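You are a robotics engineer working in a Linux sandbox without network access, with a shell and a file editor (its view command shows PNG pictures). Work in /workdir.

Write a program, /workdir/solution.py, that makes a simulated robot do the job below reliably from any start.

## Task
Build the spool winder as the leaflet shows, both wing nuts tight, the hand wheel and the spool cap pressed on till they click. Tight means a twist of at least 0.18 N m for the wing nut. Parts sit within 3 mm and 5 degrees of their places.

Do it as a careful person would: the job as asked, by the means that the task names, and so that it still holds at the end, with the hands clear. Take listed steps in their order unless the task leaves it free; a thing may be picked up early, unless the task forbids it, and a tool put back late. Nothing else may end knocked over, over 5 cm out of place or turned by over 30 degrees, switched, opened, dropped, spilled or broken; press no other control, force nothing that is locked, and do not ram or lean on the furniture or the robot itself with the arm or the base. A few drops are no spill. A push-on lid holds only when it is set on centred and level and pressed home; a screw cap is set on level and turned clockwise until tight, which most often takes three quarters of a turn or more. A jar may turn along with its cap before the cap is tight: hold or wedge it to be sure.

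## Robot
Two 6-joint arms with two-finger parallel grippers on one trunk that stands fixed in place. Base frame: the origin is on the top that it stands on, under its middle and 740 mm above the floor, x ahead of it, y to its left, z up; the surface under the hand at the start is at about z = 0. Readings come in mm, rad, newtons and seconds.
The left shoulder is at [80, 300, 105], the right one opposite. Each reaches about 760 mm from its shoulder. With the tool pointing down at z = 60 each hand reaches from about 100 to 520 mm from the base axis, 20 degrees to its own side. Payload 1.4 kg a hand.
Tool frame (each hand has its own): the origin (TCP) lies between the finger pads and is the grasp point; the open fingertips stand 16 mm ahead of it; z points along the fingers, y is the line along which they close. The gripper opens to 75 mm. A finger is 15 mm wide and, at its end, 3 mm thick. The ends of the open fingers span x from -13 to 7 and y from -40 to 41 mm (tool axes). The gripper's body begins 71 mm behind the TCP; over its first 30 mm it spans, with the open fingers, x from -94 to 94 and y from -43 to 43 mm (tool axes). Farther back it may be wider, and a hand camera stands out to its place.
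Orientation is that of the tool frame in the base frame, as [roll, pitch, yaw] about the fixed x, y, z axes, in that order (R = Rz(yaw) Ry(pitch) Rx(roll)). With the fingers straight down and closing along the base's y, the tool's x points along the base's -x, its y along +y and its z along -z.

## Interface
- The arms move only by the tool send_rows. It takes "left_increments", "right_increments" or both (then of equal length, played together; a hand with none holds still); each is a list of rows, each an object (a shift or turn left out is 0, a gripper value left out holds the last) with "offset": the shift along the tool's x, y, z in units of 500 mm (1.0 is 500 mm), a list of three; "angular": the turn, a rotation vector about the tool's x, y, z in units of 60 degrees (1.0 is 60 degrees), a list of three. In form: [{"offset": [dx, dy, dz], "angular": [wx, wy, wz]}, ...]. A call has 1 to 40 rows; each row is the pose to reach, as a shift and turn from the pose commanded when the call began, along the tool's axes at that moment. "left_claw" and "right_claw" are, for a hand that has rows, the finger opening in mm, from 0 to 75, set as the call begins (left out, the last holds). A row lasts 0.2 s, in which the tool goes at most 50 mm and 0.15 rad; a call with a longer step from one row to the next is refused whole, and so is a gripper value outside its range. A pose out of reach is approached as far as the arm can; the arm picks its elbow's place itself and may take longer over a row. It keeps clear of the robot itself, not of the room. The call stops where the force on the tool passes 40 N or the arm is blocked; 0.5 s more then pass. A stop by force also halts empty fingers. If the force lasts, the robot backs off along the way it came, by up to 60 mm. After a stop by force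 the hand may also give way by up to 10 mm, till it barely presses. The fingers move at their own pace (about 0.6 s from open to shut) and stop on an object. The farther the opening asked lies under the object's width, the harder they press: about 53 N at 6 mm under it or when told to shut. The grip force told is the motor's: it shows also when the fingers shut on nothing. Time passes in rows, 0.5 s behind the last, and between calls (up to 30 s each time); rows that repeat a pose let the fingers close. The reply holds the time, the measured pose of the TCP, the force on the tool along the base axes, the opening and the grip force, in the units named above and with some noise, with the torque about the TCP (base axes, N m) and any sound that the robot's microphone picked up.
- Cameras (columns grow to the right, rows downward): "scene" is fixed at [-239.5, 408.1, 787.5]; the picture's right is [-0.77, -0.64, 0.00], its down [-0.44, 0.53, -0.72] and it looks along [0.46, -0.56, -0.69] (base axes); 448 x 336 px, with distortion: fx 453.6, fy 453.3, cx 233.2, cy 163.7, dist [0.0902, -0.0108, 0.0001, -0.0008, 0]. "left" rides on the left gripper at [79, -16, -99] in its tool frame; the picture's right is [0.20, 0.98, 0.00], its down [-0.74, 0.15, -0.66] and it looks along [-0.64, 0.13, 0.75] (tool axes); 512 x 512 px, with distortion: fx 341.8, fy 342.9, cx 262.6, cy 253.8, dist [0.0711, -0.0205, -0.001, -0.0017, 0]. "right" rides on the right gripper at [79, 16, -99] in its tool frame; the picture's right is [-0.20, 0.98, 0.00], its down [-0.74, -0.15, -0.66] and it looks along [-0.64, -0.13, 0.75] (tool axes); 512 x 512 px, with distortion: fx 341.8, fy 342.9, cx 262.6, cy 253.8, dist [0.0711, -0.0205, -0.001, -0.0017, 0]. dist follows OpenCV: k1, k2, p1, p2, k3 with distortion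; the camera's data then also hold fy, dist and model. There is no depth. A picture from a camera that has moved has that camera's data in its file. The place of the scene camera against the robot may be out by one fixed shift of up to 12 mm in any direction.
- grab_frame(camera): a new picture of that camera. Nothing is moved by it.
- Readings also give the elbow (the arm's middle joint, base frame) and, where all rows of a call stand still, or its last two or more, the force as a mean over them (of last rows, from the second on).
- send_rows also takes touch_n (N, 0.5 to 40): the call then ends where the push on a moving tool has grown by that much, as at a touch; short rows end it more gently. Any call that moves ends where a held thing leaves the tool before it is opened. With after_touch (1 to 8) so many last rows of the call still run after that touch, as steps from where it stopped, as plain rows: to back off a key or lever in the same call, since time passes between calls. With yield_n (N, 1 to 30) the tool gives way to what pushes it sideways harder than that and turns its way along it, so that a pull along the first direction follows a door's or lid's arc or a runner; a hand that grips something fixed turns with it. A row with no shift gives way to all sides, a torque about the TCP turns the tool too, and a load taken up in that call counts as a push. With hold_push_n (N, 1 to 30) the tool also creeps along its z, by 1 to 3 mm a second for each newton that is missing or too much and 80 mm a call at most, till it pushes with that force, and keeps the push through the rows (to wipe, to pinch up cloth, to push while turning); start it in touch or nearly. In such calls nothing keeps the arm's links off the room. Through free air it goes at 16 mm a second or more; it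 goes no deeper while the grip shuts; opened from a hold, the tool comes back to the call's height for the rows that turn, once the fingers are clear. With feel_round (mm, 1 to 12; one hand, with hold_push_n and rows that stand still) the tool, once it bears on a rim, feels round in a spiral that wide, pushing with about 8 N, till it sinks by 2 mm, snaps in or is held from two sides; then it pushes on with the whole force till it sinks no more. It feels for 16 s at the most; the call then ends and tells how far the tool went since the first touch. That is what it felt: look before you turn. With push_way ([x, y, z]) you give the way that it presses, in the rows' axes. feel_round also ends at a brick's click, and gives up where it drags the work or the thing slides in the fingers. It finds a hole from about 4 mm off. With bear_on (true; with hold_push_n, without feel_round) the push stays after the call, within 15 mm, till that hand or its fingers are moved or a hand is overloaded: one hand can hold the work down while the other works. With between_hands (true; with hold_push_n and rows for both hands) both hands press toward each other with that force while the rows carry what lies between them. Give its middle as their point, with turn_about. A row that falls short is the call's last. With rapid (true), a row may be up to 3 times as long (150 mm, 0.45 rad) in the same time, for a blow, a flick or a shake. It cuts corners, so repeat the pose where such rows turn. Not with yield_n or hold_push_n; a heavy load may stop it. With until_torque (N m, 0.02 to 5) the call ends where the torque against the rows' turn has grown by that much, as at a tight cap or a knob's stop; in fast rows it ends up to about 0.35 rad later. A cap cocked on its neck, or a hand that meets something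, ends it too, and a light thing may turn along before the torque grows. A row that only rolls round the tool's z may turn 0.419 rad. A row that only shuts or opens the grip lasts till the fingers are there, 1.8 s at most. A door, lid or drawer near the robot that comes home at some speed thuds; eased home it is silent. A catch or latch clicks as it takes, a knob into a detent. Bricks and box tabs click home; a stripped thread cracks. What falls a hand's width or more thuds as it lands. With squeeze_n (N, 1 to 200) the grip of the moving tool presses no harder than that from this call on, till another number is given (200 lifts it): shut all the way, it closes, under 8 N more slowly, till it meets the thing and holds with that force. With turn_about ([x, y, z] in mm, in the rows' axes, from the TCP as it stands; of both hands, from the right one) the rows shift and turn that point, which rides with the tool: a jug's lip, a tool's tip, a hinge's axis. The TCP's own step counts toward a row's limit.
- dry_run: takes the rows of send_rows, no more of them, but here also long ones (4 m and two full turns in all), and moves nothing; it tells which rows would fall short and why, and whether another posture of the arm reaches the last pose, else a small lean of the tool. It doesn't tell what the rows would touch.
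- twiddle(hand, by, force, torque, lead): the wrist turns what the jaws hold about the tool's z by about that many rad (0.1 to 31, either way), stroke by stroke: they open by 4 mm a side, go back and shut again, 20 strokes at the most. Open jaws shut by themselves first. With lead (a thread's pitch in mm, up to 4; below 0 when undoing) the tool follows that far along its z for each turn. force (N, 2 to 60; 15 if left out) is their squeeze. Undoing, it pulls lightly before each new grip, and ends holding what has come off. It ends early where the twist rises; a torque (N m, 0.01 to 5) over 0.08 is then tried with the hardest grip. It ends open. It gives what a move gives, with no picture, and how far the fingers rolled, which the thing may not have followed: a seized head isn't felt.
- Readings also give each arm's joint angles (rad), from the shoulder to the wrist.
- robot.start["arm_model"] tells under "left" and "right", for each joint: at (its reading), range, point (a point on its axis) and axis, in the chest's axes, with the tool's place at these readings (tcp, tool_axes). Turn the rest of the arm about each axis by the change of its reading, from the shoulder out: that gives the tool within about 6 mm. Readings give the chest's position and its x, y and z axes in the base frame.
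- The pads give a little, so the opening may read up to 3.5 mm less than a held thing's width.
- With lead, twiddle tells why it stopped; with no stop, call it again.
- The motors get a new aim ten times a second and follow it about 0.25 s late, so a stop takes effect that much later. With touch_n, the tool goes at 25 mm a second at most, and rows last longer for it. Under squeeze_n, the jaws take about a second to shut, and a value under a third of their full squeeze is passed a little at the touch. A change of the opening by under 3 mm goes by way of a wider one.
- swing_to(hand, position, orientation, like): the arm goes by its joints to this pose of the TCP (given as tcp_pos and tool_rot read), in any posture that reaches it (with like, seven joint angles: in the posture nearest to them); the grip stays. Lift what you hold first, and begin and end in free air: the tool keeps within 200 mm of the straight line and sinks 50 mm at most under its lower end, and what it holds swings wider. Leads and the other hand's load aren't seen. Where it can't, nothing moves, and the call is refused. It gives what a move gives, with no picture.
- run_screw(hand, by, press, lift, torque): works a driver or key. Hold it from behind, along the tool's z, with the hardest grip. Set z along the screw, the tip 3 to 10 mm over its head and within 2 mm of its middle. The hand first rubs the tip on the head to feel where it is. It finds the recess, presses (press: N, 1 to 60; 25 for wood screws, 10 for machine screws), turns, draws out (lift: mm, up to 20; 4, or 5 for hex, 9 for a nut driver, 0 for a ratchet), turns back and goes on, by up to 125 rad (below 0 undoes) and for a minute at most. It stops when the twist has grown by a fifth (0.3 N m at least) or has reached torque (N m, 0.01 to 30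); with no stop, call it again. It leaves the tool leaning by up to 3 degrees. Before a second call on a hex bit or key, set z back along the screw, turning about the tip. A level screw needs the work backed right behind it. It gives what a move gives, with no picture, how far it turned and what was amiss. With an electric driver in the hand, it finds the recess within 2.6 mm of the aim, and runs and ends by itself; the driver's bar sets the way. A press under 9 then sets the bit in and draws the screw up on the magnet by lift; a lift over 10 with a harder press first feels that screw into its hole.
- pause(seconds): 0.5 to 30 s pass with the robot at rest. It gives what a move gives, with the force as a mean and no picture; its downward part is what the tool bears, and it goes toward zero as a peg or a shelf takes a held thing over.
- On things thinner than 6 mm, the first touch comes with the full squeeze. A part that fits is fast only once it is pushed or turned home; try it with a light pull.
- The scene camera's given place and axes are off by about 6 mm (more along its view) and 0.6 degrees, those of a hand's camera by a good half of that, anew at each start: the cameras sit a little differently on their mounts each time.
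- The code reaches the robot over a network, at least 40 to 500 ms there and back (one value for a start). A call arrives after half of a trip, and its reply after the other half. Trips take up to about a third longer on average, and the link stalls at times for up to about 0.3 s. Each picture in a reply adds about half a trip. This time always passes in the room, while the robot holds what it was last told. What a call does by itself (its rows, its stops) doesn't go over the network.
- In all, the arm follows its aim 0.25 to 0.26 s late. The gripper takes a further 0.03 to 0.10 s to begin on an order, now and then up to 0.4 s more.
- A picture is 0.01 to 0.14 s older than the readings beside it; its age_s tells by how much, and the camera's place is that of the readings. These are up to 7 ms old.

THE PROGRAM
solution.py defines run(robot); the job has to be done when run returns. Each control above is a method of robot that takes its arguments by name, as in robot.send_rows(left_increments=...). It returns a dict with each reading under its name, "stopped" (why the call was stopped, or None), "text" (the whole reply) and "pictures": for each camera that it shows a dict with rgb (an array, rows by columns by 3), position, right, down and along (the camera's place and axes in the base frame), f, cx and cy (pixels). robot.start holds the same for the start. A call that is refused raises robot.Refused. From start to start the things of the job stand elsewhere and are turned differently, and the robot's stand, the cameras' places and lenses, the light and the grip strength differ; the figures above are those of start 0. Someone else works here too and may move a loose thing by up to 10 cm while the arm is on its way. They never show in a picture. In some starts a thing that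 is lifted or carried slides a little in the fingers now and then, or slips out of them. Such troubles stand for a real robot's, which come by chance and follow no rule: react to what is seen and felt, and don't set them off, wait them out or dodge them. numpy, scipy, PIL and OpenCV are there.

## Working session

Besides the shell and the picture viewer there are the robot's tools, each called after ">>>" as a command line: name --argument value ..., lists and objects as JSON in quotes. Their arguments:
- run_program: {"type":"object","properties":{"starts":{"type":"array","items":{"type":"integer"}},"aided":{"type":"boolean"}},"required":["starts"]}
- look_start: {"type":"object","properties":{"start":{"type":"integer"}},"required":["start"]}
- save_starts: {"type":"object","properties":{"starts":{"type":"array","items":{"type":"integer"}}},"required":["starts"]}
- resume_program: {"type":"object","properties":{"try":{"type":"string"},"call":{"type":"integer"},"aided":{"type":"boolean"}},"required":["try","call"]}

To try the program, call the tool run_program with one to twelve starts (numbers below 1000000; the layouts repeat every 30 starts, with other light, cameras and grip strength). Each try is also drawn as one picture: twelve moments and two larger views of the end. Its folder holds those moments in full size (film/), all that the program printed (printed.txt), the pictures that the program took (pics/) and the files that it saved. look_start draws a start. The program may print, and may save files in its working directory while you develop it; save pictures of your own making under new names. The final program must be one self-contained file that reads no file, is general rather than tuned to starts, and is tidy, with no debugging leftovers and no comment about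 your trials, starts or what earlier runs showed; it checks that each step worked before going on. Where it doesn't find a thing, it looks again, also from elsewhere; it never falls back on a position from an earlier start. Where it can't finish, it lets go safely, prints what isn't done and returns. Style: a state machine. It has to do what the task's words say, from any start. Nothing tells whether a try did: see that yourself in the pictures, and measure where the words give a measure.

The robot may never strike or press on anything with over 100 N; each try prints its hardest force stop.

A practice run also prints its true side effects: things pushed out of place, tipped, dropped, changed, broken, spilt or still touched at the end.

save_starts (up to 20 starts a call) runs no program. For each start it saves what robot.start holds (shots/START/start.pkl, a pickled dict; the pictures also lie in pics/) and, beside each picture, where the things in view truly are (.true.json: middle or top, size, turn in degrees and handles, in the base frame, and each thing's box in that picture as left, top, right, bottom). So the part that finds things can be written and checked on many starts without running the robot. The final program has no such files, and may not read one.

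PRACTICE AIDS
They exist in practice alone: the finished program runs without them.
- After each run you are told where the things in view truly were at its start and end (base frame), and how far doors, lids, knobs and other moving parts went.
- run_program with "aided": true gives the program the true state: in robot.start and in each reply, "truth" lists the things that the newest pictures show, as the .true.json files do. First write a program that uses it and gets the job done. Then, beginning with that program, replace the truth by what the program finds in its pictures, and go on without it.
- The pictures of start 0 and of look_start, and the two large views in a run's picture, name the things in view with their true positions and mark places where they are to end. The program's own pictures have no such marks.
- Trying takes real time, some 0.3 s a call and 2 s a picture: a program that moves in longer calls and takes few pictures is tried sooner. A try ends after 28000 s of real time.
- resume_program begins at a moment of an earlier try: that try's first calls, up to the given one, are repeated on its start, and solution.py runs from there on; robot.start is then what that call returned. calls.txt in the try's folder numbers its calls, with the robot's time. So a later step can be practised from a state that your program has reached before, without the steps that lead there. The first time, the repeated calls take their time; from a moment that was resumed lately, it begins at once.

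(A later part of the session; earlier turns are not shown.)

```bash
cd /workdir; sed -n 260,504p src/h_job.py; cat dev/harness.py dev/wrapper.py dev/lib.py
```

```text
        arm.set_fingers(0)
        trace('closed', arm.opening, 'off', off, arm.tool[:3, 3] - (part.frame @ self.grasp)[:3, 3])  # DEV
        if not self.has_part():
            raise Setback(f"the fingers missed the {part.kind.name}")
        self.grasp = inverse(pose(self.grasp[:3, :3].T, apply(inverse(arm.tool), part.place) * (1, 0, 1)))
        self.room.bodies.remove(part)
        self.holding = True
        arm.play(arm.line(shift(z=16) @ arm.tool, 5))
        return self.carry

    def carry(self):
        self.check_grip()
        self.travel(self.over_seat(self.step.mouth + HOVER) if self.spot is None
                    else shift(z=HOVER) @ self.spot @ self.grasp)
        self.check_grip()
        return self.align if self.spot is None else self.set_down

    def check_grip(self):
        self.part.frame = self.arm.tool @ inverse(self.grasp)
        if not self.has_part():
            keep(self.arm.look(), 'slipped')  # DEV
            raise Setback(f"the {self.part.kind.name} slipped out of the fingers")

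    def set_down(self):
        """Stands the part on the bench, from where it can be taken with a better grasp."""
        arm = self.arm
        self.see_in_hand(arm.look())
        arm.go(shift(z=-0.7) @ self.spot @ self.grasp, 5)
        self.let_go()
        self.room.put(self.part, self.spot)
        return self.choose

    def let_go(self):
        arm = self.arm
        arm.set_fingers(max(HOLDS[self.part.kind].loose, arm.opening + 4))
        self.holding = False
        arm.play(arm.line(arm.raised(35), 8))

    # ------------------------------------------------------------ fitting

    def align(self):
        """Brings the part just over the mouth of its seat, with both in the picture."""
        arm, part = self.arm, self.part
        view = arm.look()
        self.see_in_hand(view)
        self.see_base(view, part)
        # After repeated misses the aim wanders round the place that the pictures give.
        aside = rz(2.4 * self.setbacks) @ (0.6 * np.sqrt(max(self.setbacks - 1, 0)), 0, 0)
        _, _, rates = self.landing()
        arm.go(shift(*aside + rates[:, 1] * GAP / rates[2, 1]) @ self.over_seat(self.step.mouth), 6)
        for attempt in range(6):
            self.check_grip()
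            self.see_base(arm.look(), part)
            miss, gap, rates = self.landing()
            trace('   miss', miss, 'gap', round(gap, 2))  # DEV
            if norm(miss - aside) < 0.5 + 0.08 * attempt:
                break
            q = np.where(WRIST, arm.q, arm.aim)
            q[3:5] -= np.linalg.solve(rates[:2, 3:5], (miss - aside)[:2])
            arm.play(arm.shake(q, WRIST))
        return self.insert

    def insert(self):
        """Lands the part in the mouth and works it down; where it hangs, it is lifted and turned a little."""
        arm, step = self.arm, self.step
        _, gap, rates = self.landing()
        landed = arm.aim.copy()
        landed[1] = arm.q[1] + FRICTION_LAG[1] - (gap + 4) / rates[2, 1]
        arm.play(np.linspace(arm.aim, landed, 8)[2:])
        trace('landed', round(self.height() - step.mouth, 2), arm.reply[arm.hand + '_force'])  # DEV
        self.check_grip()
        if step.kind is NUT:
            return self.start_thread
        for nudge in (1, -2, 1.5, 0):
            self.sink()
            if self.height() < (step.mouth - 3 if step.clicks else step.z + SEATED):
                return self.press
            if not nudge or (self.height() > step.mouth - 2 and step.kind is not WHEEL):
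                break
            level = self.height() + 3
            self.turn += nudge * step.nudge
            trace('   nudge', nudge)  # DEV
            arm.play(arm.line(shift(z=3) @ arm.tool))
            arm.go(self.over_seat(level))
        if step.kind is CAP and self.height() < step.mouth - 1.2:
            return self.press
        view = arm.look()
        self.check_grip()
        self.see_base(view, self.part)
        if self.height() > step.mouth - 2:
            self.see_in_hand(view, step.mouth)
        elif self.see_on_seat(view, step.z, 12)[0] < step.z + SEATED:
            return self.press
        raise Setback(f"the {step.kind.name} does not go down")

    def press(self):
        """Pushes the part home: lightly, or harder and harder till it clicks."""
        arm, step = self.arm, self.step
        for force in (8, 12, 16, 20, 24) if step.clicks else (4,):
            level = self.height()
            arm.play(arm.shake(arm.bearing_down(arm.joints(self.over_seat(level)), force), 0.7, 5))
            trace('   pressed', force, self.on_base()[:3, 3] - step.frame(0)[:3, 3], arm.reply[arm.hand + '_force'], arm.clicked)  # DEV
            if arm.clicked:
                break
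        self.ease_off(force)
        return self.release

    def release(self):
        self.turn = yaw_of(self.on_base())
        self.let_go()
        return self.verify

    def verify(self):
        """Looks whether the part lies on its seat, and ticks the step off."""
        step, view = self.step, self.arm.look()
        self.see_base(view, Body(step.kind, self.base.frame @ step.frame(self.turn)))
        level, share = self.see_on_seat(view, step.z, 12)
        trace('VERIFY', step.kind.name, round(level - step.z, 2), round(share, 2))  # DEV
        self.base.kind = joined(self.base.kind, step.kind, step.frame(self.turn))
        self.base.frame = upright(*self.base.place[:2], 0, yaw_of(self.base.frame))
        self.todo.pop(0)
        self.setbacks, self.failed, self.doubted = 0, [], []
        return self.choose

    # ------------------------------------------------------------ wing nuts

    def start_thread(self):
        """Gives the nut its first half turn and lets go once it is seen to sit on the stud."""
        arm, step = self.arm, self.step
        self.level = step.mouth - 1.5
        arm.play(arm.shake(arm.bearing_down(arm.q, 3), 0.7))
        arm.play([arm.bearing_down(q, 3) for q in self.stroke(self.turn, self.turn - np.pi, 0.125)])
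        self.ease_off(3)
        view = arm.look()
        self.check_grip()
        self.see_base(view, self.part)
        self.see_in_hand(view, self.level)
        trace('thread', self.on_base()[:3, 3] - step.frame(0)[:3, 3])  # DEV
        if norm(self.on_base()[:2, 3] - (step.x, step.y)) > 1.2:
            raise Setback("the wing nut is beside its stud")
        self.turn = yaw_of(self.on_base())
        self.let_go()
        return self.straddle

    def straddle(self):
        """Brings the open fingers down round the nut, in a posture that suits half turns."""
        arms = sorted(self.arms, key=lambda arm: arm is not self.arm)
        move = Planner(self.room, arms, self.part).winding(self.base.frame @ self.step.frame(0))
        if not move.arm:
            raise Setback("there is no room to turn the wing nut")
        self.change_to(move.arm)
        self.grasp, self.stroke_end = move.grasp, yaw_of(inverse(self.base.frame) @ move.way[-1])
        self.turn, self.free_twists = self.stroke_start(), [0.05]
        trace('straddle', move.arm.hand, round(move.cost, 1), 'tilt', round(np.degrees(np.arcsin(-self.grasp[2, 0]))), round(self.turn / DEG), round(self.stroke_end / DEG))  # DEV
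        self.travel(self.over_seat(self.level + 25), WING_SPAN)
        self.see_base(self.arm.look(), self.part)
        self.arm.go(self.over_seat(self.level + 0.5), 10)
        return self.regrip

    def stroke_start(self):
        """The turn of the nut, counted so that up to a half turn is left to the end of the stroke."""
        return self.stroke_end + 0.06 + (self.turn - self.stroke_end - 0.06) % np.pi

    def regrip(self):
        """Looks how far down the nut is and takes hold of it again."""
        arm, view = self.arm, self.arm.look()
        self.part.frame = self.base.frame @ self.step.frame(self.turn, self.level)
        self.see_base(view, self.part)
        level, share = self.see_on_seat(view, self.level, 1)
        if share < 0.3:
            raise Setback("the wing nut is not on its stud")
        self.level = max(level, self.step.z)
        off = self.on_base()[:3, 3] - (self.step.x, self.step.y, self.level)
        if norm(off) > 1.8:
            arm.go(self.over_seat(self.level + 0.5))
        arm.set_fingers(0)
        trace('regrip', round(level - self.step.z, 2), off, arm.opening)  # DEV
        if not self.has_part():
            raise Setback("the fingers missed the wing nut")
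        return self.wind if self.level > self.step.z + PITCH else self.tighten

    def wind(self):
        arm = self.arm
        arm.play([arm.bearing_down(q, 2.5) for q in self.stroke(self.turn, self.stroke_end, 0.125)])
        self.free_twists.append(arm.twist)
        trace('   wound', self.on_base()[:3, 3] - self.step.frame(0)[:3, 3], arm.twist)  # DEV
        return self.reach_back

    def tighten(self):
        """Turns on by small steps, bearing down so that the base stays put, till the nut holds back."""
        arm, force = self.arm, 13
        arm.play([arm.bearing_down(arm.q, share * force) for share in (0.25, 0.5, 0.75, 1)])
        turn, twists = self.turn, [0.0]
        while turn > self.stroke_end and np.mean(twists[-2:]) < TIGHT:
            before, turn = turn, max(turn - (4 if twists[-1] > 0.12 else 9) * DEG, self.stroke_end)
            arm.play([arm.bearing_down(q, force) for q in self.stroke(before, turn, 0.1)])
            twists.append(arm.twist - np.median(self.free_twists))
            trace('   tighten %.0f' % (turn / DEG), '%.1f' % (yaw_of(self.on_base()) / DEG), self.on_base()[:3, 3] - self.step.frame(0)[:3, 3], ((arm.aim - arm.q) * 1e3).round(), arm.reply[arm.hand + '_force'], arm.reply[arm.hand + '_torque'])  # DEV
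        self.ease_off(force)
        return self.release if np.mean(twists[-2:]) >= TIGHT else self.reach_back

    def reach_back(self):
        """Opens past the wings and goes back for the next half turn."""
        arm, turned = self.arm, self.turn - self.stroke_end
        arm.set_fingers(WING_SPAN)
        self.level, self.turn = self.level - PITCH * turned / (2 * np.pi), self.stroke_end + np.pi
        arm.play(self.stroke(self.stroke_end, self.turn, 0.125, lift=3)
                 + arm.shake(arm.joints(self.over_seat(self.level + 0.5)), rows=6))
        return self.regrip

    # ------------------------------------------------------------ setbacks and the end

    def recover(self):
        """Gets the hand into the open after a setback and decides where to go on."""
        if self.room is None:
            return self.survey
        arm = self.arm
        if self.holding and not self.has_part():
            self.holding, self.lost = False, self.part
        if self.part and not self.holding:
            self.let_go()
        if arm.tool[2, 3] < TRAVEL_LEVEL:
            arm.play(arm.line(arm.raised(45), 4))
        self.rise()
        if arm.adrift:
            arm.swing(arm.q)
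        if self.lost:
            return self.search
        return self.carry if self.holding else self.choose

    def give_up(self):
        return self.finish

    def finish(self):
        if self.todo:
            print("Not done:", ", ".join(step.kind.name for step in self.todo))
        if self.room:
            self.park()


def run(robot):
    builder = Builder(robot)
    state = builder.survey
    while state:
        state = builder.advance(state)
"""dev wrapper: logs, checkpoints, resume, cached surveys"""
import sys,os,pickle,traceback,time,copy,io,glob
sys.path.insert(0,'/workdir/dev')
import lib
from lib import *
cv2.setNumThreads(1)
KINDS={k.name:k for k in vars(lib).values() if isinstance(k,Kind)}
def fixkind(k): return KINDS.get(k.name,k) if k.name!='base' or len(k.solids)==len(BASE.solids) else k
class Proxy:
    def __init__(s,r): s.r=r;s.n=0;s.start=r.start;s.Refused=r.Refused;s.t=r.start['t'];s.truth=[];s.tbase=None
    def __getattr__(s,k):
        f=getattr(s.r,k)
        def g(**kw):
            if time.time()>s.end: raise SystemExit('wall limit')
            s.n+=1;o=f(**kw);s.t=o.get('t',s.t)
            if o.get('truth'):
                s.truth=o['truth'];s.tbase=next((t for t in s.truth if t['name']=='winder base'),s.tbase)
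            extra=[l for l in o['text'].split('\n') if l and not l.startswith(('t:','left_','right_','chest')) and 'joints allow' not in l] if k not in('grab_frame','dry_run') else []
            if extra or o['stopped']: lib.trace('  !!',k,o['stopped'],extra)
            return o
        return g
def dump(b):
    d=dict(b.__dict__);del d['robot'];d['todo']=(len(b.todo),b.todo[0].turns if b.todo else None);d['arm']=b.arm.hand;d['arms']=[{k:v for k,v in a.__dict__.items() if k not in('robot','reply')} for a in b.arms]
    return {k:(('state',v.__name__) if hasattr(v,'__self__') else v) for k,v in d.items()}
def restore(b,d):
    d=dict(d)
    for a,s in zip(b.arms,d.pop('arms')): a.__dict__.update(s)
    if 'holding' not in d: d['holding']=True;d['todo']=(d['todo'],LEAFLET[-d['todo']].turns)
    b.__dict__.update({k:(getattr(b,v[1]) if isinstance(v,tuple) and v and isinstance(v[0],str) and v[0]=='state' else v) for k,v in d.items()})
    b.todo=list(LEAFLET[len(LEAFLET)-d['todo'][0]:]);b.arm=next(a for a in b.arms if a.hand==d['arm'])
    if b.todo and not b.todo[0].turns: b.todo[0]=replace(b.todo[0],turns=d['todo'][1])
    for x in b.room.bodies+[v for v in d.values() if isinstance(v,Body)]: x.kind=fixkind(x.kind)
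def start_no(): return int(os.getcwd().split('start')[-1].split('_')[0])
def packed(view):
    v=copy.copy(view);v.rgb=cv2.imencode('.png',view.rgb)[1];v.clear=cv2.imencode('.png',view.clear)[1];return v
def main(robot,cached=False,until=-1,hook=None,limit=40):
    out=open('out.txt','w',buffering=1);R=Proxy(robot);os.makedirs('k',exist_ok=True);cnt=[0];T0=time.time();R.end=T0+60*limit
    lib.trace=lambda *a:print('%4d %5.0f'%(R.n,R.t),*a,file=out)
    def keep(view,tag,*bodies):
        pickle.dump((packed(view),tag,len(LEAFLET)-len(b.todo),[Body(x.kind,x.frame) for x in bodies],R.n,R.truth),open('k/%03d.pkl'%cnt[0],'wb'));cnt[0]+=1
        if R.tbase and tag in('hand','seat','square','slipped'):
            B=upright(*R.tbase['centre'][:2],0,R.tbase['yaw']*DEG)@b.step.frame(0);kind=CRANK if tag=='square' else b.step.kind
            c=[t for t in R.truth if TN.get(t['name']) is kind]
            if c:
                t=min(c,key=lambda t:norm(np.array(t['centre'])-(bodies[0].place if bodies else view.tool[:3,3])))
                lib.trace('      TRUE',apply(inverse(B),(*t['centre'][:2],t['foot_top_z'][0])),'yaw',wrap(t['yaw']-R.tbase['yaw'],360),'tilt',t['tilt'],'| mine',apply(inverse(b.base.frame@b.step.frame(0)),bodies[0].place) if bodies else '')
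    lib.keep=keep
    lib.keep_survey=lambda views,models:pickle.dump(([packed(v) for v in views],models),open('survey.pkl','wb'))
    b=lib.Builder(R);state=b.survey;st=start_no()
    if robot.start['t']>1:
        c=[(round(abs(float(f.split('_t')[-1][:-4])-robot.start['t']),1),-os.path.getmtime(f),f) for f in glob.glob(f'/workdir/runs/*_start{st}/cp_*.pkl')+glob.glob(f'/workdir/runs/*_start{st}_*/cp_*.pkl')]
        f=min(c)[2];name,R.n,d=pickle.load(open(f,'rb'));restore(b,d);state=getattr(b,name);lib.trace('resumed',f,min(c)[0])
    elif cached and st<12:
        M=pickle.load(open('/workdir/tmp/models.pkl','rb'))[st];b.room=pickle.load(open(f'/workdir/tmp/R{st}.pkl','rb'))
        for x in b.room.bodies: x.kind=fixkind(x.kind)
        for a in b.arms: a.model=M[a.hand];a.swing(backward(a.hand,around(a.hand,*PARKED)))
        b.base=next(x for x in b.room.bodies if x.kind is BASE);state=b.choose
    try:
        while state and len(b.todo)>until:
            if b.room and state.__name__ in('choose','align','tighten','straddle','recover'): pickle.dump((state.__name__,R.n,dump(b)),open('cp_%02d_%s_c%d_t%.1f.pkl'%(len(LEAFLET)-len(b.todo),state.__name__,R.n,R.t),'wb'))
            if hook: state=hook(b,state)
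            if state: state=b.advance(state)
    except SystemExit as e: lib.trace('ABORT',e)
    except Exception: lib.trace('CRASH',traceback.format_exc())
    lib.trace('END todo',len(b.todo),'cpu %.0f wall %.0f'%(time.process_time(),time.time()-T0));print('left',len(b.todo))
import sys; sys.path.insert(0,'/workdir/dev')
import harness
def hook(b,st):
    if b.setbacks>4: raise SystemExit('setbacks')
    return st
def run(robot): harness.main(robot,cached=True,hook=hook,limit=55)
import os,glob,pickle,time,sys
os.environ.setdefault('OPENBLAS_NUM_THREADS','1')
for _f in sorted(glob.glob('/workdir/src/*.py')): exec(compile(open(_f).read(),_f,'exec'))
np.set_printoptions(precision=2,suppress=True,linewidth=190)
def pics(d): return [l for l in pickle.load(open(f'/workdir/runs/{d}/log.pkl','rb')) if l['kind']=='pic']
def toview(l): return View(l['pic'],l['hand'],read_joints(l['r'],l['hand']),l['r'][l['hand']+'_gripper_width'])
def tile(ims,n):
    ims=list(ims);ims+= [np.zeros_like(ims[0])]*(-len(ims)%n)
    return np.vstack([np.hstack(ims[i:i+n]) for i in range(0,len(ims),n)])
def save(im,n='a'): cv2.imwrite(f'/workdir/tmp/{n}.png',im[...,::-1] if im.ndim==3 else im)
def truth(L):
    th={}
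    for l in L:
        for t in l.get('truth') or []: th[(t['name'],tuple(t.get('centre',t.get('top'))))]=t
    return list(th.values())
def crop(v,centre,r,n=256,pts=(),text=None,flip=False):
    c=v.project(np.array(centre,float)) if len(centre)==3 else np.array(centre,float);k=n/2/r
    im=cv2.warpAffine(np.clip(v.colours()*230,0,255).astype('u1'),np.array([[1/k,0,c[0]-r],[0,1/k,c[1]-r]]),(n,n),flags=cv2.INTER_CUBIC|cv2.WARP_INVERSE_MAP)
    for P,col in zip(pts,[(0,255,0),(255,0,255),(0,255,255),(255,0,0)]):
        for u in (P-c+r)*k:
            if np.abs(u).max()<3000: cv2.circle(im,tuple(np.round(u*8).astype(int)),6,col,-1,cv2.LINE_AA,3)
    if flip: im=np.ascontiguousarray(im[::-1,::-1])
    if text: cv2.putText(im,text,(2,12),0,.42,(0,0,0),3,cv2.LINE_AA);cv2.putText(im,text,(2,12),0,.42,(255,255,255),1,cv2.LINE_AA)
    return im
def load(st): return pickle.load(open(f'/workdir/tmp/S{st}.pkl','rb'))
TN={'winder base':BASE,'axle holder':HOLDER,'steel axle':AXLE,'crank gear':CRANK,'small idler gear':SMALL_IDLER,'large idler gear':LARGE_IDLER,'spindle gear':SPINDLE,'winder pillar':PILLAR,'winder bridge':BRIDGE,'wing nut':NUT,'spool collar':COLLAR,'hand wheel':WHEEL,'empty sample spool':SPOOL,'spool cap':CAP,'guide post':POST,'guide roller':ROLLER}
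def tbodies(T,A=np.eye(4)): return [Body(TN[t['name']],A@upright(*t['centre'][:2],t['foot_top_z'][0],t['yaw']*DEG)) for t in T if t['name'] in TN]
def overlay(v,b,n=256,others=(),text=None,r=None,more=()):
    pts=[]
    for bb in (b,*more):
        P,_=bb.edges(v.eye);pts.append(v.project(P[visible(v,P,bb,[o for o in others if o is not bb])]))
    c=apply(b.frame,b.kind.height/2*UP)
    return crop(v,c,r or max(b.kind.radius,b.kind.height/2.4)*1.35*342/norm(v.eye-c),n,pts,text)
def kept(run):
    o=[]
    for f in sorted(glob.glob(f'/workdir/runs/{run}/k/*.pkl')):
        v,tag,step,B,n,*tr=pickle.load(open(f,'rb'));v.truth=tr[0] if tr else [];v.rgb=cv2.imdecode(v.rgb,-1);v.clear=cv2.imdecode(v.clear,-1)
        for b in B: b.kind=next((k for k in TN.values() if k.name==b.kind.name and k is not BASE),b.kind)
        o.append((v,tag,step,B,n))
    return o
def trace(*a): pass
def keep(*a): pass
def keep_survey(*a): pass
def surveyed(run):
    V,M=pickle.load(open(f'/workdir/runs/{run}/survey.pkl','rb'))
    for v in V: v.rgb=cv2.imdecode(v.rgb,-1);v.clear=cv2.imdecode(v.clear,-1)
    return V,M
```

```bash
cd /workdir; for d in runs/020_*; do echo "== $d"; grep -E "SETBACK|ABORT|CRASH|END|!!" $d/out.txt | grep -v snap | cut -c1-170 | head -8; done; cat tmp/d2.py tmp/d1.py tmp/i1.py
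```

```text
== runs/020_start12
 125   222   !! send_rows None ['left hand out of reach, approached as far as the arm can: row 33 (row 33: the arm would meet the other arm; short by 6.0 mm and 0.035 rad
 125   222 SETBACK approach the arm fell short
 127   225   !! send_rows stopped in row 4 (left hand): the arm was blocked (arm near the other arm); the commanded pose is now the measured one ['stops so far: 1', 'stop
 127   225 SETBACK recover stopped in row 4 (left hand): the arm was blocked (arm near the other arm); the commanded pose is now the measured one
 128   226   !! send_rows None ['stops so far: 1']
 129   227   !! send_rows None ['stops so far: 1']
 130   228   !! send_rows None ['stops so far: 1']
 131   229   !! send_rows None ['stops so far: 1']
== runs/020_start13
 126   220   !! send_rows stopped in row 9 (right hand): the held thing left the tool; the commanded pose is now the measured one ['stopped in row 9 (right hand): the hel
 126   220 SETBACK carry stopped in row 9 (right hand): the held thing left the tool; the commanded pose is now the measured one
 197   378 SETBACK approach the axle is not where it was
 215   427 SETBACK approach the axle is not where it was
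 282   588 SETBACK search the axle is nowhere to be seen
 352   750 SETBACK choose there is no way to take the axle to its seat
 352   750 ABORT setbacks
 352   750 END todo 16 cpu 49 wall 975
== runs/020_start14
 116   171 SETBACK insert the axle does not go down
 149   225 SETBACK insert the axle does not go down
 279   453 SETBACK approach the pillar is not where it was
 518   929 SETBACK approach the wing nut is not where it was
 535   957 SETBACK approach the wing nut is not where it was
 555   992 SETBACK approach the wing nut is not where it was
 620  1118 SETBACK search the wing nut is nowhere to be seen
 685  1248 SETBACK search the wing nut is nowhere to be seen
== runs/020_start16
  74    95 SETBACK insert the axle does not go down
 336   548 SETBACK start_thread the wing nut is beside its stud
 340   560 SETBACK align the base is not where it was
 354   598 SETBACK search a pose is out of reach
 354   598 SETBACK recover a pose is out of reach
 354   598 SETBACK recover a pose is out of reach
 354   598 ABORT setbacks
 354   598 END todo 8 cpu 59 wall 1345
== runs/020_start18
 112   164 SETBACK insert the axle does not go down
 129   190 SETBACK insert the axle does not go down
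 674  1281   !! send_rows None ['left hand out of reach, approached as far as the arm can: row 29 (row 29: the arm would meet the other arm; short by 15.0 mm and 0.017 ra
 674  1281 SETBACK approach the arm fell short
 682  1290   !! send_rows None ['left hand out of reach, approached as far as the arm can: row 3 (row 3: the arm would meet the other arm; short by 6.0 mm and 0.0 rad)', 
 682  1290 SETBACK pick the arm fell short
 683  1292   !! send_rows None ['the right upper arm leant on something, up to 7 N']
 708  1342 END todo 0 cpu 76 wall 2579
== runs/020_start19
 540  1231 SETBACK regrip the base is not where it was
 608  1403 SETBACK search the base is nowhere to be seen
 675  1578 SETBACK search the base is nowhere to be seen
 742  1751 SETBACK search the base is nowhere to be seen
 809  1926 SETBACK search the base is nowhere to be seen
 809  1926 ABORT setbacks
 809  1926 END todo 7 cpu 157 wall 3303
== runs/020_start20
 320   589   !! send_rows None ['right hand out of reach, approached as far as the arm can: row 17 (row 17: the arm would meet the other arm; short by 38.0 mm and 0.087 r
 320   589 SETBACK approach the arm fell short
 325   594   !! send_rows None ['right hand out of reach, approached as far as the arm can: row 2 (row 2: the arm would meet the other arm; short by 14.0 mm and 0.035 rad
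 325   594 SETBACK approach the arm fell short
 330   600   !! send_rows None ['right hand out of reach, approached as far as the arm can: row 2 (row 2: the arm would meet the other arm; short by 18.0 mm and 0.035 rad
 330   600 SETBACK approach the arm fell short
 335   605   !! send_rows None ['right hand out of reach, approached as far as the arm can: row 2 (row 2: the arm would meet the other arm; short by 19.0 mm and 0.035 rad
 335   605 SETBACK approach the arm fell short
== runs/020_start21
 114   204 SETBACK insert the axle does not go down
 210   402   !! send_rows stopped in row 8 (left hand): the held thing left the tool; the commanded pose is now the measured one ['stopped in row 8 (left hand): the held 
 210   402 SETBACK carry stopped in row 8 (left hand): the held thing left the tool; the commanded pose is now the measured one
 703  1554 SETBACK insert the spool cap does not go down
 749  1646   !! send_rows None ["right hand out of reach, approached as far as the arm can: row 4 (row 4: the arm would meet the robot's body; short by 4.0 mm and 0.0 rad
 749  1646 SETBACK pick the arm fell short
 756  1667   !! send_rows None ['left hand out of reach, approached as far as the arm can: row 31 (row 31: the arm would meet the other arm; short by 10.0 mm and 0.017 ra
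 756  1667 SETBACK approach the arm fell short
== runs/020_start22
 190   286   !! send_rows None ["right hand out of reach, approached as far as the arm can: row 2 (row 2: the arm would meet the robot's body; short by 5.0 mm and 0.0 rad
 190   286 SETBACK pick the arm fell short
 609  1128 SETBACK insert the hand wheel does not go down
 637  1172 SETBACK insert the hand wheel does not go down
 658  1205 SETBACK insert the hand wheel does not go down
 682  1243 SETBACK insert the hand wheel does not go down
 708  1284 SETBACK insert the hand wheel does not go down
 708  1284 ABORT setbacks
== runs/020_start23
 414   858 SETBACK approach the wing nut is not where it was
 687  1490   !! send_rows None ['the right upper arm leant on something, up to 6 N']
 687  1490 SETBACK pick the fingers came down on something
 688  1492   !! send_rows None ['the right upper arm leant on something, up to 7 N']
 715  1550 SETBACK insert the guide post does not go down
 749  1619 END todo 0 cpu 75 wall 2997
== runs/020_start26
  74   103 SETBACK insert the axle does not go down
 236   398 SETBACK approach the pillar is not where it was
 610  1217 SETBACK insert the hand wheel does not go down
 631  1254 SETBACK insert the hand wheel does not go down
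 650  1287 SETBACK insert the hand wheel does not go down
 671  1323 SETBACK insert the hand wheel does not go down
 697  1368 SETBACK insert the hand wheel does not go down
 697  1368 ABORT setbacks
== runs/020_start28
 330   602 SETBACK search the pillar is nowhere to be seen
 397   750 SETBACK search the pillar is nowhere to be seen
 464   897 SETBACK search the pillar is nowhere to be seen
 531  1044 SETBACK search the pillar is nowhere to be seen
 598  1192 SETBACK search the pillar is nowhere to be seen
 598  1192 ABORT setbacks
 598  1192 END todo 10 cpu 59 wall 1583
import sys;sys.path.insert(0,'/workdir/tmp')
from d1 import *
D=drops();ims=[];i=int(sys.argv[1])
for k in list(dict.fromkeys(d[1] for d in D))[i::2]:
    o=''
    for s,kk,p0,V,B,t in D:
        if kk is not k or not t: continue
        t0=time.process_time();c=np.array(t['centre'])
        F=take_stock(V,[k],B+ROBOT_PARTS,p0,p0[:2]+[[-140],[140]],(0,*FALLS[k].rests))
        if F: f=F[0];sc=settle(f,V,.5)[1];o+=f" {t['tilt']}>{f.lean} e{norm((f.middle-c)[:2]):.0f} {sc:.2f};"
        else: o+=f" {t['tilt']}>NONE(z{c[2]:.0f});"
        if t['tilt']>5 or not F or f.lean:
            vs=sorted([v for v in V if v.sees(v.project(c[None]))[0]],key=lambda v:norm(v.eye-c))
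            for v in vs[:1]:
                P=f.edges(v.eye)[0] if F else np.zeros((1,3))
                ims+=[crop(v,c,max(k.radius,k.height/2)*1.5*342/norm(v.eye-c),150,text=f"{s} {t['tilt']}>{f.lean if F else None}",flip=True,pts=[v.project(P[visible(v,P,f,[])])] if F else [])]
    print(k.name,'%.1fs'%(time.process_time()-t0),o,flush=True)
save(tile(ims,10),f'b{i}')
import sys;sys.path.insert(0,'/workdir/dev')
from lib import *
import harness
def drops():
    o=[]
    for f in sorted(glob.glob('/workdir/runs/022_*/drops.pkl')):
        for name,p0,V,B in pickle.load(open(f,'rb')):
            B=pickle.loads(B);k=harness.KINDS[name]
            for b in B: b.kind=harness.fixkind(b.kind)
            T=[t for v,tr in V for t in tr if TN.get(t['name']) is k and all(norm(b.place[:2]-t['centre'][:2])>8 for b in B if b.kind.name in(name,'litter'))]
            for v,_ in V: v.rgb=cv2.imdecode(v.rgb,-1);v.clear=cv2.imdecode(v.clear,-1)
            o.append((f.split('start')[1].split('/')[0],k,p0,[v for v,_ in V],B,min(T,key=lambda t:norm(t['centre']-p0)) if T else None))
    return o
if __name__=='__main__':
    D=drops();ims=[]
    for k in dict.fromkeys(d[1] for d in D):
        print(k.name,*[(f"t{t['tilt']} z{t['foot_top_z'][0]:.0f} d{norm((t['centre']-p0)[:2]):.0f};" if t else '?;') for s,kk,p0,V,B,t in D if kk is k])
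    for s,k,p0,V,B,t in sorted(D,key=lambda d:d[1].name):
        if t and t['tilt']>5 and (k in(NUT,WHEEL,SMALL_IDLER,CAP) or not 88<t['tilt']<102):
            vs=sorted([v for v in V if v.sees(v.project(np.array([t['centre']])))[0]],key=lambda v:norm(v.eye-t['centre']))
            ims+=[crop(v,t['centre'],(25 if k is NUT else 45)*342/norm(v.eye-t['centre']),170,text=f"{s} {k.name[-6:]} {t['tilt']}",flip=True) for v in vs[:2]]
    save(tile(ims,8))
import sys; sys.path.insert(0,'dev')
from lib import *
class FA(Arm):
    def __init__(s,h,m): s.hand=h;s.model=m;s.q=m.joints(around(h,250,-50,150))
ims=[]
for st in map(int,sys.argv[2:]):
    V,M,T=load(st);t=time.process_time()
    if sys.argv[1]=='new':
        B=take_stock(V,[BASE,HOLDER]+[s.kind for s in LEAFLET if s.kind is not AXLE],ROBOT_PARTS);B+=axles_in(next(b for b in B if b.kind is HOLDER),V)
    else: B=[Body(next(k for k in TN.values() if k.name==b.kind.name),b.frame) for b in pickle.load(open(f'tmp/R{st}.pkl','rb')).bodies]
    room=Room(V,B);t2=time.process_time();arms=[FA(h,M[h]) for h in M];base=next(b for b in B if b.kind is BASE);o=''
    pickle.dump(room,open(f'tmp/R{st}.pkl','wb'))
    im=cv2.applyColorMap((np.sqrt(room.heights/270)*255).astype('u1'),cv2.COLORMAP_TURBO)[...,::-1].copy();im[room.open_bench]=(70,60,40)
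    for b in B+ROBOT_PARTS: cv2.polylines(im,[((apply(b.frame,b.kind.solids[0].outline()[0])[:,:2]-BENCH_AREA[0])/CELL)[:,::-1].astype('i4')],True,(255,255,255))
    ims.append(im[::-1,::-1])
    def say(m): return f'{m.arm.hand[0]}{np.degrees(np.arcsin(-m.grasp[2,0])):.0f}/{m.cost:.1f}'
    def trav(m):
        a=m.arm
        try: T=shift(z=30)@m.part.frame@m.grasp;room.route(a,T,40);a.q=a.joints(T);room.route(a,m.way[0]@m.grasp,30);a.q=a.joints(m.way[0]@m.grasp);return ''
        except Setback as e: return f'[{e}]'
    for s in LEAFLET:
        ways=[[base.frame@f for f in s.way(w)] for w in s.turns or (0,1.57,3.14,4.71)];P=[Planner(room,arms,b) for b in B if b.kind is s.kind];o+=f' {s.kind.name.split()[-1][:3]}:'
        if not P: o+='MISSING';continue
        m=cheapest(p.direct(p.part.frame,ways) for p in P)
        if not m.arm:
            m=cheapest(p.by_way_of_bench(ways) for p in P)
            if m.arm: o+='F'+say(m)+trav(m)+f'{m.way[-1][:2,3]}>';m.part.frame=m.way[-1];m=Planner(room,arms,m.part).direct(m.part.frame,ways)
        if m.arm: o+=say(m)+trav(m)
        else: o+=f'NONE{P[0].part.place[:2].round()}'
        p=m.part or P[0].part;B.remove(p)
        if s.kind is NUT: w=Planner(room,sorted(arms,key=lambda a:a is not m.arm),p).winding(base.frame@s.frame(0));o+='W'+(say(w) if w.arm else 'NONE')
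        base.kind=joined(base.kind,s.kind,s.frame(0))
    print(st,'%.0f %.0f'%(t2-t,time.process_time()-t2),o,flush=True)
save(tile(ims,3),'a'+sys.argv[2])
```

```bash
cd /workdir; cat runs/022_start0/solution.py; grep -n -A75 "== wing nut" runs/020_start18/out.txt | head -120 | cut -c1-170
```

```text
import sys; sys.path.insert(0,'/workdir/dev')
import harness,lib
from lib import *
rng=np.random.default_rng(harness.start_no());out=[]
def hook(b,st):
    if len(b.todo)==len(LEAFLET): b.todo=[replace(LEAFLET[i],turns=ANY_TURN) for i in (0,1,4,5,7,8,11,12,14,16,17,18)]
    if b.setbacks>1 and not b.holding and b.todo: b.todo.pop(0);b.setbacks=0;b.lost=None;return b.choose
    if b.setbacks>3: raise SystemExit('setbacks')
    if st==b.carry:
        a=b.arm;p0=b.part.place.copy();b.rise();T=a.tool;T[:3,:3]=rot(rng.normal(size=3)*(.14,.14,0))@T[:3,:3];T[2,3]-=rng.uniform(0,40)
        try:
            a.play(a.line(T))
        except Setback: pass
        a.set_fingers(a.opening+8);b.holding=False;V=[]
        ground=ground_grid(p0[:2]+[[-140],[140]])[::8,::8];Q=[backward(a.hand,around(a.hand,*s)) for s in SURVEY]
        for i in best_lookouts([a.model.camera(q) for q in Q],ground):
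            try: b.travel(a.model.tool(Q[i]),FULLY_OPEN)
            except Setback: continue
            v=a.look();V.append((harness.packed(v),b.robot.truth))
        out.append((b.part.kind.name,p0,V,pickle.dumps(b.room.bodies)));pickle.dump(out,open('drops.pkl','wb'))
        for t in {tuple(t['centre']) for v,tr in V for t in tr if TN.get(t['name']) is b.part.kind}:
            if all(norm(o.place[:2]-t[:2])>8 for o in b.room.bodies): b.room.bodies.append(Body(Kind('litter','',(disc(max(b.part.kind.radius,b.part.kind.height/2),0,2*t[2]),)),shift(*t[:2])))
        b.todo.pop(0);b.setbacks=0;b.failed=[];return b.choose
    return st
def run(robot): harness.main(robot,cached=True,hook=hook,limit=18)
233: 310   504 == wing nut left [292.5 271.    0. ] cost 0.1 tilt 10 turn 15 
234- 313   509 seen [ 0.44  0.7  -0.  ] yaw -0.0 0.73 0.77
235- 315   514 closed 12.3 off [ 0.37  0.2  -0.88] [ 0.24 -0.14 -0.82]
236- 318   520    in hand [ 0.52 -0.05 -0.06] [-0.    0.02 -0.  ] 0.53
237- 318   520       TRUE [-0.95  3.05 21.1 ] yaw -162.0 tilt 0 | mine [-0.37  1.44 20.68]
238- 318   520    base [-0.4  -1.5   0.08] yaw -0.16 z 0.13 0.8
239- 320   523    base [ 0.54  0.33 -0.14] yaw 0.09 z -0.00 0.88
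240- 320   523    miss [-1.26 -0.54  0.  ] gap 3.25
241- 322   526    base [-0.05  0.08  0.02] yaw -0.08 z 0.04 0.86
242- 322   526    miss [ 0.25 -0.06  0.  ] gap 3.17
243- 323   528 landed -1.4 [-1.4, 3.0, 2.1]
244- 327   539    base [-1.03 -0.4   0.04] yaw 0.15 z 0.03 0.75
245- 327   539    in hand [ 0.04 -0.18  0.31] [ 0.   -0.02  0.  ] 0.75
246- 327   539       TRUE [-0.43 -0.07  5.1 ] yaw 19.0 tilt 0 | mine [-0.72  0.18  5.4 ]
247- 327   539 thread [-0.72  0.18  5.4 ]
248- 329   542 straddle left 2.9 tilt 0 15 -165
249- 332   550    base [ 1.71  0.64 -0.12] yaw 0.09 z -0.09 0.83
250- 334   554    base [-0.13 -0.39 -0.11] yaw -0.08 z -0.24 0.82
251- 334   554    on seat [-0.01  0.02  5.58] 0.68
252- 334   554       TRUE [-0.43 -0.07  5.1 ] yaw 19.0 tilt 0 | mine [-0.01  0.02  5.58]
253- 335   556 regrip 5.58 [-0.24  0.51 -0.66] 12.3
254- 336   562    wound [-1.98  0.27  4.45] 0.04
255- 339   570    base [-0.52  0.62 -0.2 ] yaw -0.08 z -0.45 0.84
256- 339   570    on seat [-0.02  0.04  5.43] 0.6
257- 339   570       TRUE [-0.59 -1.06  5.1 ] yaw -161.0 tilt 0 | mine [-0.02  0.04  5.43]
258- 340   572 regrip 5.43 [ 0.31 -0.01  0.02] 12.3
259- 341   578    wound [-2.02 -0.95  5.27] 0.04
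260- 344   587    base [ 0.55 -0.56  0.07] yaw 0.19 z -0.40 0.84
261- 344   587    on seat [-0.03  0.07  4.73] 0.69
262- 344   587       TRUE [-0.43 -0.07  4.1 ] yaw 20.0 tilt 0 | mine [-0.03  0.07  4.73]
263- 345   588 regrip 4.73 [-0.65  0.06  0.35] 12.3
264- 346   594    wound [-1.64 -0.12  4.71] 0.05
265- 349   603    base [-0.06 -0.15  0.14] yaw 0.06 z -0.26 0.85
266- 349   603    on seat [-0.02  0.05  4.31] 0.58
267- 349   603       TRUE [-0.43 -0.07  4.1 ] yaw -158.0 tilt 0 | mine [-0.02  0.05  4.31]
268- 350   604 regrip 4.31 [ 0.36  0.21 -0.14] 12.3
269- 351   610    wound [-2.67 -0.86  3.77] -0.02
270- 354   619    base [-0.32 -0.7  -0.06] yaw 0.08 z -0.32 0.85
271- 354   619    on seat [-0.02  0.04  3.75] 0.65
272- 354   619       TRUE [-0.28  0.7   3.1 ] yaw 22.0 tilt 0 | mine [-0.02  0.04  3.75]
273- 355   620 regrip 3.75 [-0.43  0.84 -0.05] 12.3
274- 356   626    wound [-1.71 -0.32  3.11] 0.02
275- 359   635    base [ 0.31 -0.25  0.3 ] yaw 0.07 z -0.08 0.84
276- 359   635    on seat [-0.03  0.06  3.  ] 0.68
277- 359   635       TRUE [-0.28  0.7   3.1 ] yaw -156.0 tilt 0 | mine [-0.03  0.06  3.  ]
278- 360   636 regrip 3.0 [ 0.28 -0.    0.22] 12.2
279- 361   642    wound [-2.42 -0.65  2.78] 0.04
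280- 364   651    base [-0.28 -0.54  0.04] yaw 0.05 z -0.05 0.85
281- 364   651    on seat [-0.03  0.06  2.41] 0.68
282- 364   651       TRUE [-0.28  0.7   2.1 ] yaw 25.0 tilt 0 | mine [-0.03  0.06  2.41]
283- 365   652 regrip 2.41 [ 0.21 -0.58  0.36] 12.2
284- 366   658    wound [-2.   -0.19  2.5 ] 0.04
285- 369   667    base [ 0.55 -0.03 -0.06] yaw 0.18 z -0.12 0.86
286- 369   667    on seat [-0.03  0.06  1.95] 0.73
287- 369   667       TRUE [-0.28  0.7   2.1 ] yaw -154.0 tilt 0 | mine [-0.03  0.06  1.95]
288- 370   668 regrip 1.95 [-0.72 -0.2   0.59] 12.2
289- 371   674    wound [-1.54  0.31  2.12] 0.03
290- 374   683    base [ 0.05  0.14 -0.06] yaw 0.01 z -0.17 0.84
291- 374   683    on seat [-0.04  0.08  1.31] 0.71
292- 374   683       TRUE [-0.28  0.7   1.1 ] yaw 28.0 tilt 0 | mine [-0.04  0.08  1.31]
293- 375   684 regrip 1.31 [ 0.15 -0.08  0.44] 12.2
294- 376   690    wound [-2.3  -0.62  1.32] 0.06
295- 379   699    base [-0.68 -0.72 -0.11] yaw -0.11 z -0.29 0.8
296- 379   699    on seat [-0.03  0.08  0.77] 0.68
297- 379   699       TRUE [-0.28  0.7   1.1 ] yaw -151.0 tilt 0 | mine [-0.03  0.08  0.77]
298- 380   701 regrip 0.77 [ 0.2   1.71 -0.13] 12.2
299- 382   703    tighten 6 5.6 [ 0.7   0.75 -0.27] [  4.  45.  34. -25.  54.  -0.] [-0.2, 1.2, 13.1] [-0.07, -0.07, 0.03]
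300- 383   704    tighten -3 -2.5 [ 0.56  0.48 -0.22] [  5.  52.  26. -27.  52. -16.] [0.2, 0.9, 12.0] [-0.05, -0.01, 0.07]
301- 384   705    tighten -12 -11.6 [ 0.52  0.12 -0.28] [  6.  52.  24. -31.  51. -14.] [-1.5, 0.7, 10.9] [0.03, -0.08, 0.08]
302- 385   706    tighten -21 -20.6 [ 0.51  0.05 -0.2 ] [  7.  52.  24. -37.  48. -12.] [0.5, 0.0, 13.1] [-0.03, -0.06, 0.05]
303- 386   707    tighten -30 -29.9 [ 0.2  -0.2  -0.33] [  6.  50.  25. -44.  43.  -9.] [-0.7, 1.9, 12.4] [-0.02, -0.05, 0.07]
304- 387   708    tighten -39 -38.8 [ 0.09 -0.53 -0.31] [  6.  52.  22. -45.  37. -12.] [-1.1, 0.0, 11.3] [0.06, 0.04, 0.03]
305- 388   709    tighten -48 -47.8 [-0.32 -0.83 -0.51] [  4.  50.  24. -51.  30. -12.] [-0.6, 1.7, 11.9] [0.0, -0.06, 0.05]
306- 389   710    tighten -57 -56.8 [-0.66 -0.98 -0.47] [  5.  50.  24. -54.  25. -13.] [0.1, 1.8, 12.2] [0.03, 0.03, 0.05]
307- 390   712    tighten -66 -65.7 [-0.92 -1.1  -0.46] [  4.  50.  22. -53.  18. -16.] [0.1, 1.9, 11.5] [0.03, 0.03, 0.03]
308- 391   712    tighten -75 -74.6 [-1.15 -1.2  -0.36] [  5.  45.  26. -53.  13. -16.] [0.9, 0.4, 13.1] [0.01, 0.09, 0.06]
--
361: 447   784 == wing nut left [228. 260.   0.] cost 2.1 tilt 0 turn 45 
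362- 450   789 seen [ 0.51 -0.82  0.  ] yaw -0.0 0.81 0.69
363- 452   794 closed 12.3 off [-0.41  0.5  -0.49] [-0.33  0.5  -0.56]
364- 455   800    in hand [0.74 0.1  0.02] [ 0.   -0.02  0.  ] 0.77
365- 455   800       TRUE [ 0.62 -0.2  20.1 ] yaw -132.0 tilt 1 | mine [ 0.41  0.19 19.81]
366- 455   800    base [-0.47 -0.91  0.14] yaw -0.15 z 0.08 0.84
367- 457   803    base [-0.04 -0.21 -0.17] yaw -0.02 z -0.10 0.89
368- 457   803    miss [ 0.6  -0.01  0.  ] gap 3.06
369- 459   806    base [ 0.02  0.62 -0.21] yaw 0.03 z -0.33 0.89
370- 459   806    miss [-0.06  0.    0.  ] gap 3.31
371- 460   808 landed -1.07 [-1.8, 0.4, 0.1]
372- 464   819    base [-0.03 -0.28 -0.23] yaw -0.17 z -0.48 0.83
373- 464   819    in hand [-0.05  0.06  0.05] [ 0.   -0.03  0.  ] 0.66
374- 464   819       TRUE [0.14 0.56 5.1 ] yaw 50.0 tilt 0 | mine [-0.14 -0.31  5.4 ]
375- 464   819 thread [-0.14 -0.31  5.4 ]
376- 466   822 straddle left 4.2 tilt 0 45 -120
377- 469   831    base [0.89 0.75 0.18] yaw 0.03 z -0.37 0.85
378- 471   834    base [-0.19 -0.97  0.06] yaw -0.14 z -0.35 0.78
379- 471   834    on seat [-0.03  0.01  6.42] 0.65
380- 471   834       TRUE [0.14 0.56 5.1 ] yaw 50.0 tilt 0 | mine [-0.03  0.01  6.42]
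381- 472   836 regrip 6.42 [ 0.52  0.27 -1.7 ] 12.3
382- 473   841    wound [-0.57 -0.57  4.07] 0.05
383- 476   850    base [0.57 0.56 0.15] yaw -0.02 z -0.25 0.84
384- 476   850    on seat [-0.03  0.01  5.37] 0.74
385- 476   850       TRUE [0.14 0.56 5.1 ] yaw -115.0 tilt 0 | mine [-0.03  0.01  5.37]
386- 477   852 regrip 5.37 [-0.86  0.13 -0.83] 12.3
387- 478   858    wound [-1.64 -0.79  4.08] 0.05
388- 481   866    base [-0.03  0.13  0.16] yaw -0.02 z -0.13 0.83
389- 481   866    on seat [ 0.01 -0.    5.22] 0.74
390- 481   866       TRUE [0.14 0.56 4.1 ] yaw 67.0 tilt 0 | mine [ 0.01 -0.    5.22]
391- 483   870 regrip 5.22 [-0.48  0.7  -2.63] 12.3
392- 484   876    wound [-2.05 -1.74  2.81] 0.02
393- 487   885    base [-0.19 -0.01 -0.06] yaw -0.03 z -0.21 0.85
394- 487   885    on seat [-0.01  0.    4.77] 0.71
395- 487   885       TRUE [-0.02 -0.42  4.1 ] yaw -112.0 tilt 0 | mine [-0.01  0.    4.77]
396- 489   889 regrip 4.77 [-0.78  1.11 -1.38] 12.3
397- 490   895    wound [-1.67 -1.68  3.48] 0.03
398- 493   904    base [-0.44 -0.47 -0.41] yaw -0.06 z -0.63 0.86
399- 493   904    on seat [-0.06  0.02  4.27] 0.71
400- 493   904       TRUE [-0.02 -0.42  3.1 ] yaw 70.0 tilt 0 | mine [-0.06  0.02  4.27]
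401- 494   905 regrip 4.27 [ 0.3   0.19 -0.51] 12.2
402- 495   911    wound [-1.1  -1.2   3.47] 0.07
403- 498   920    base [0.88 0.53 0.11] yaw 0.06 z -0.57 0.86
```

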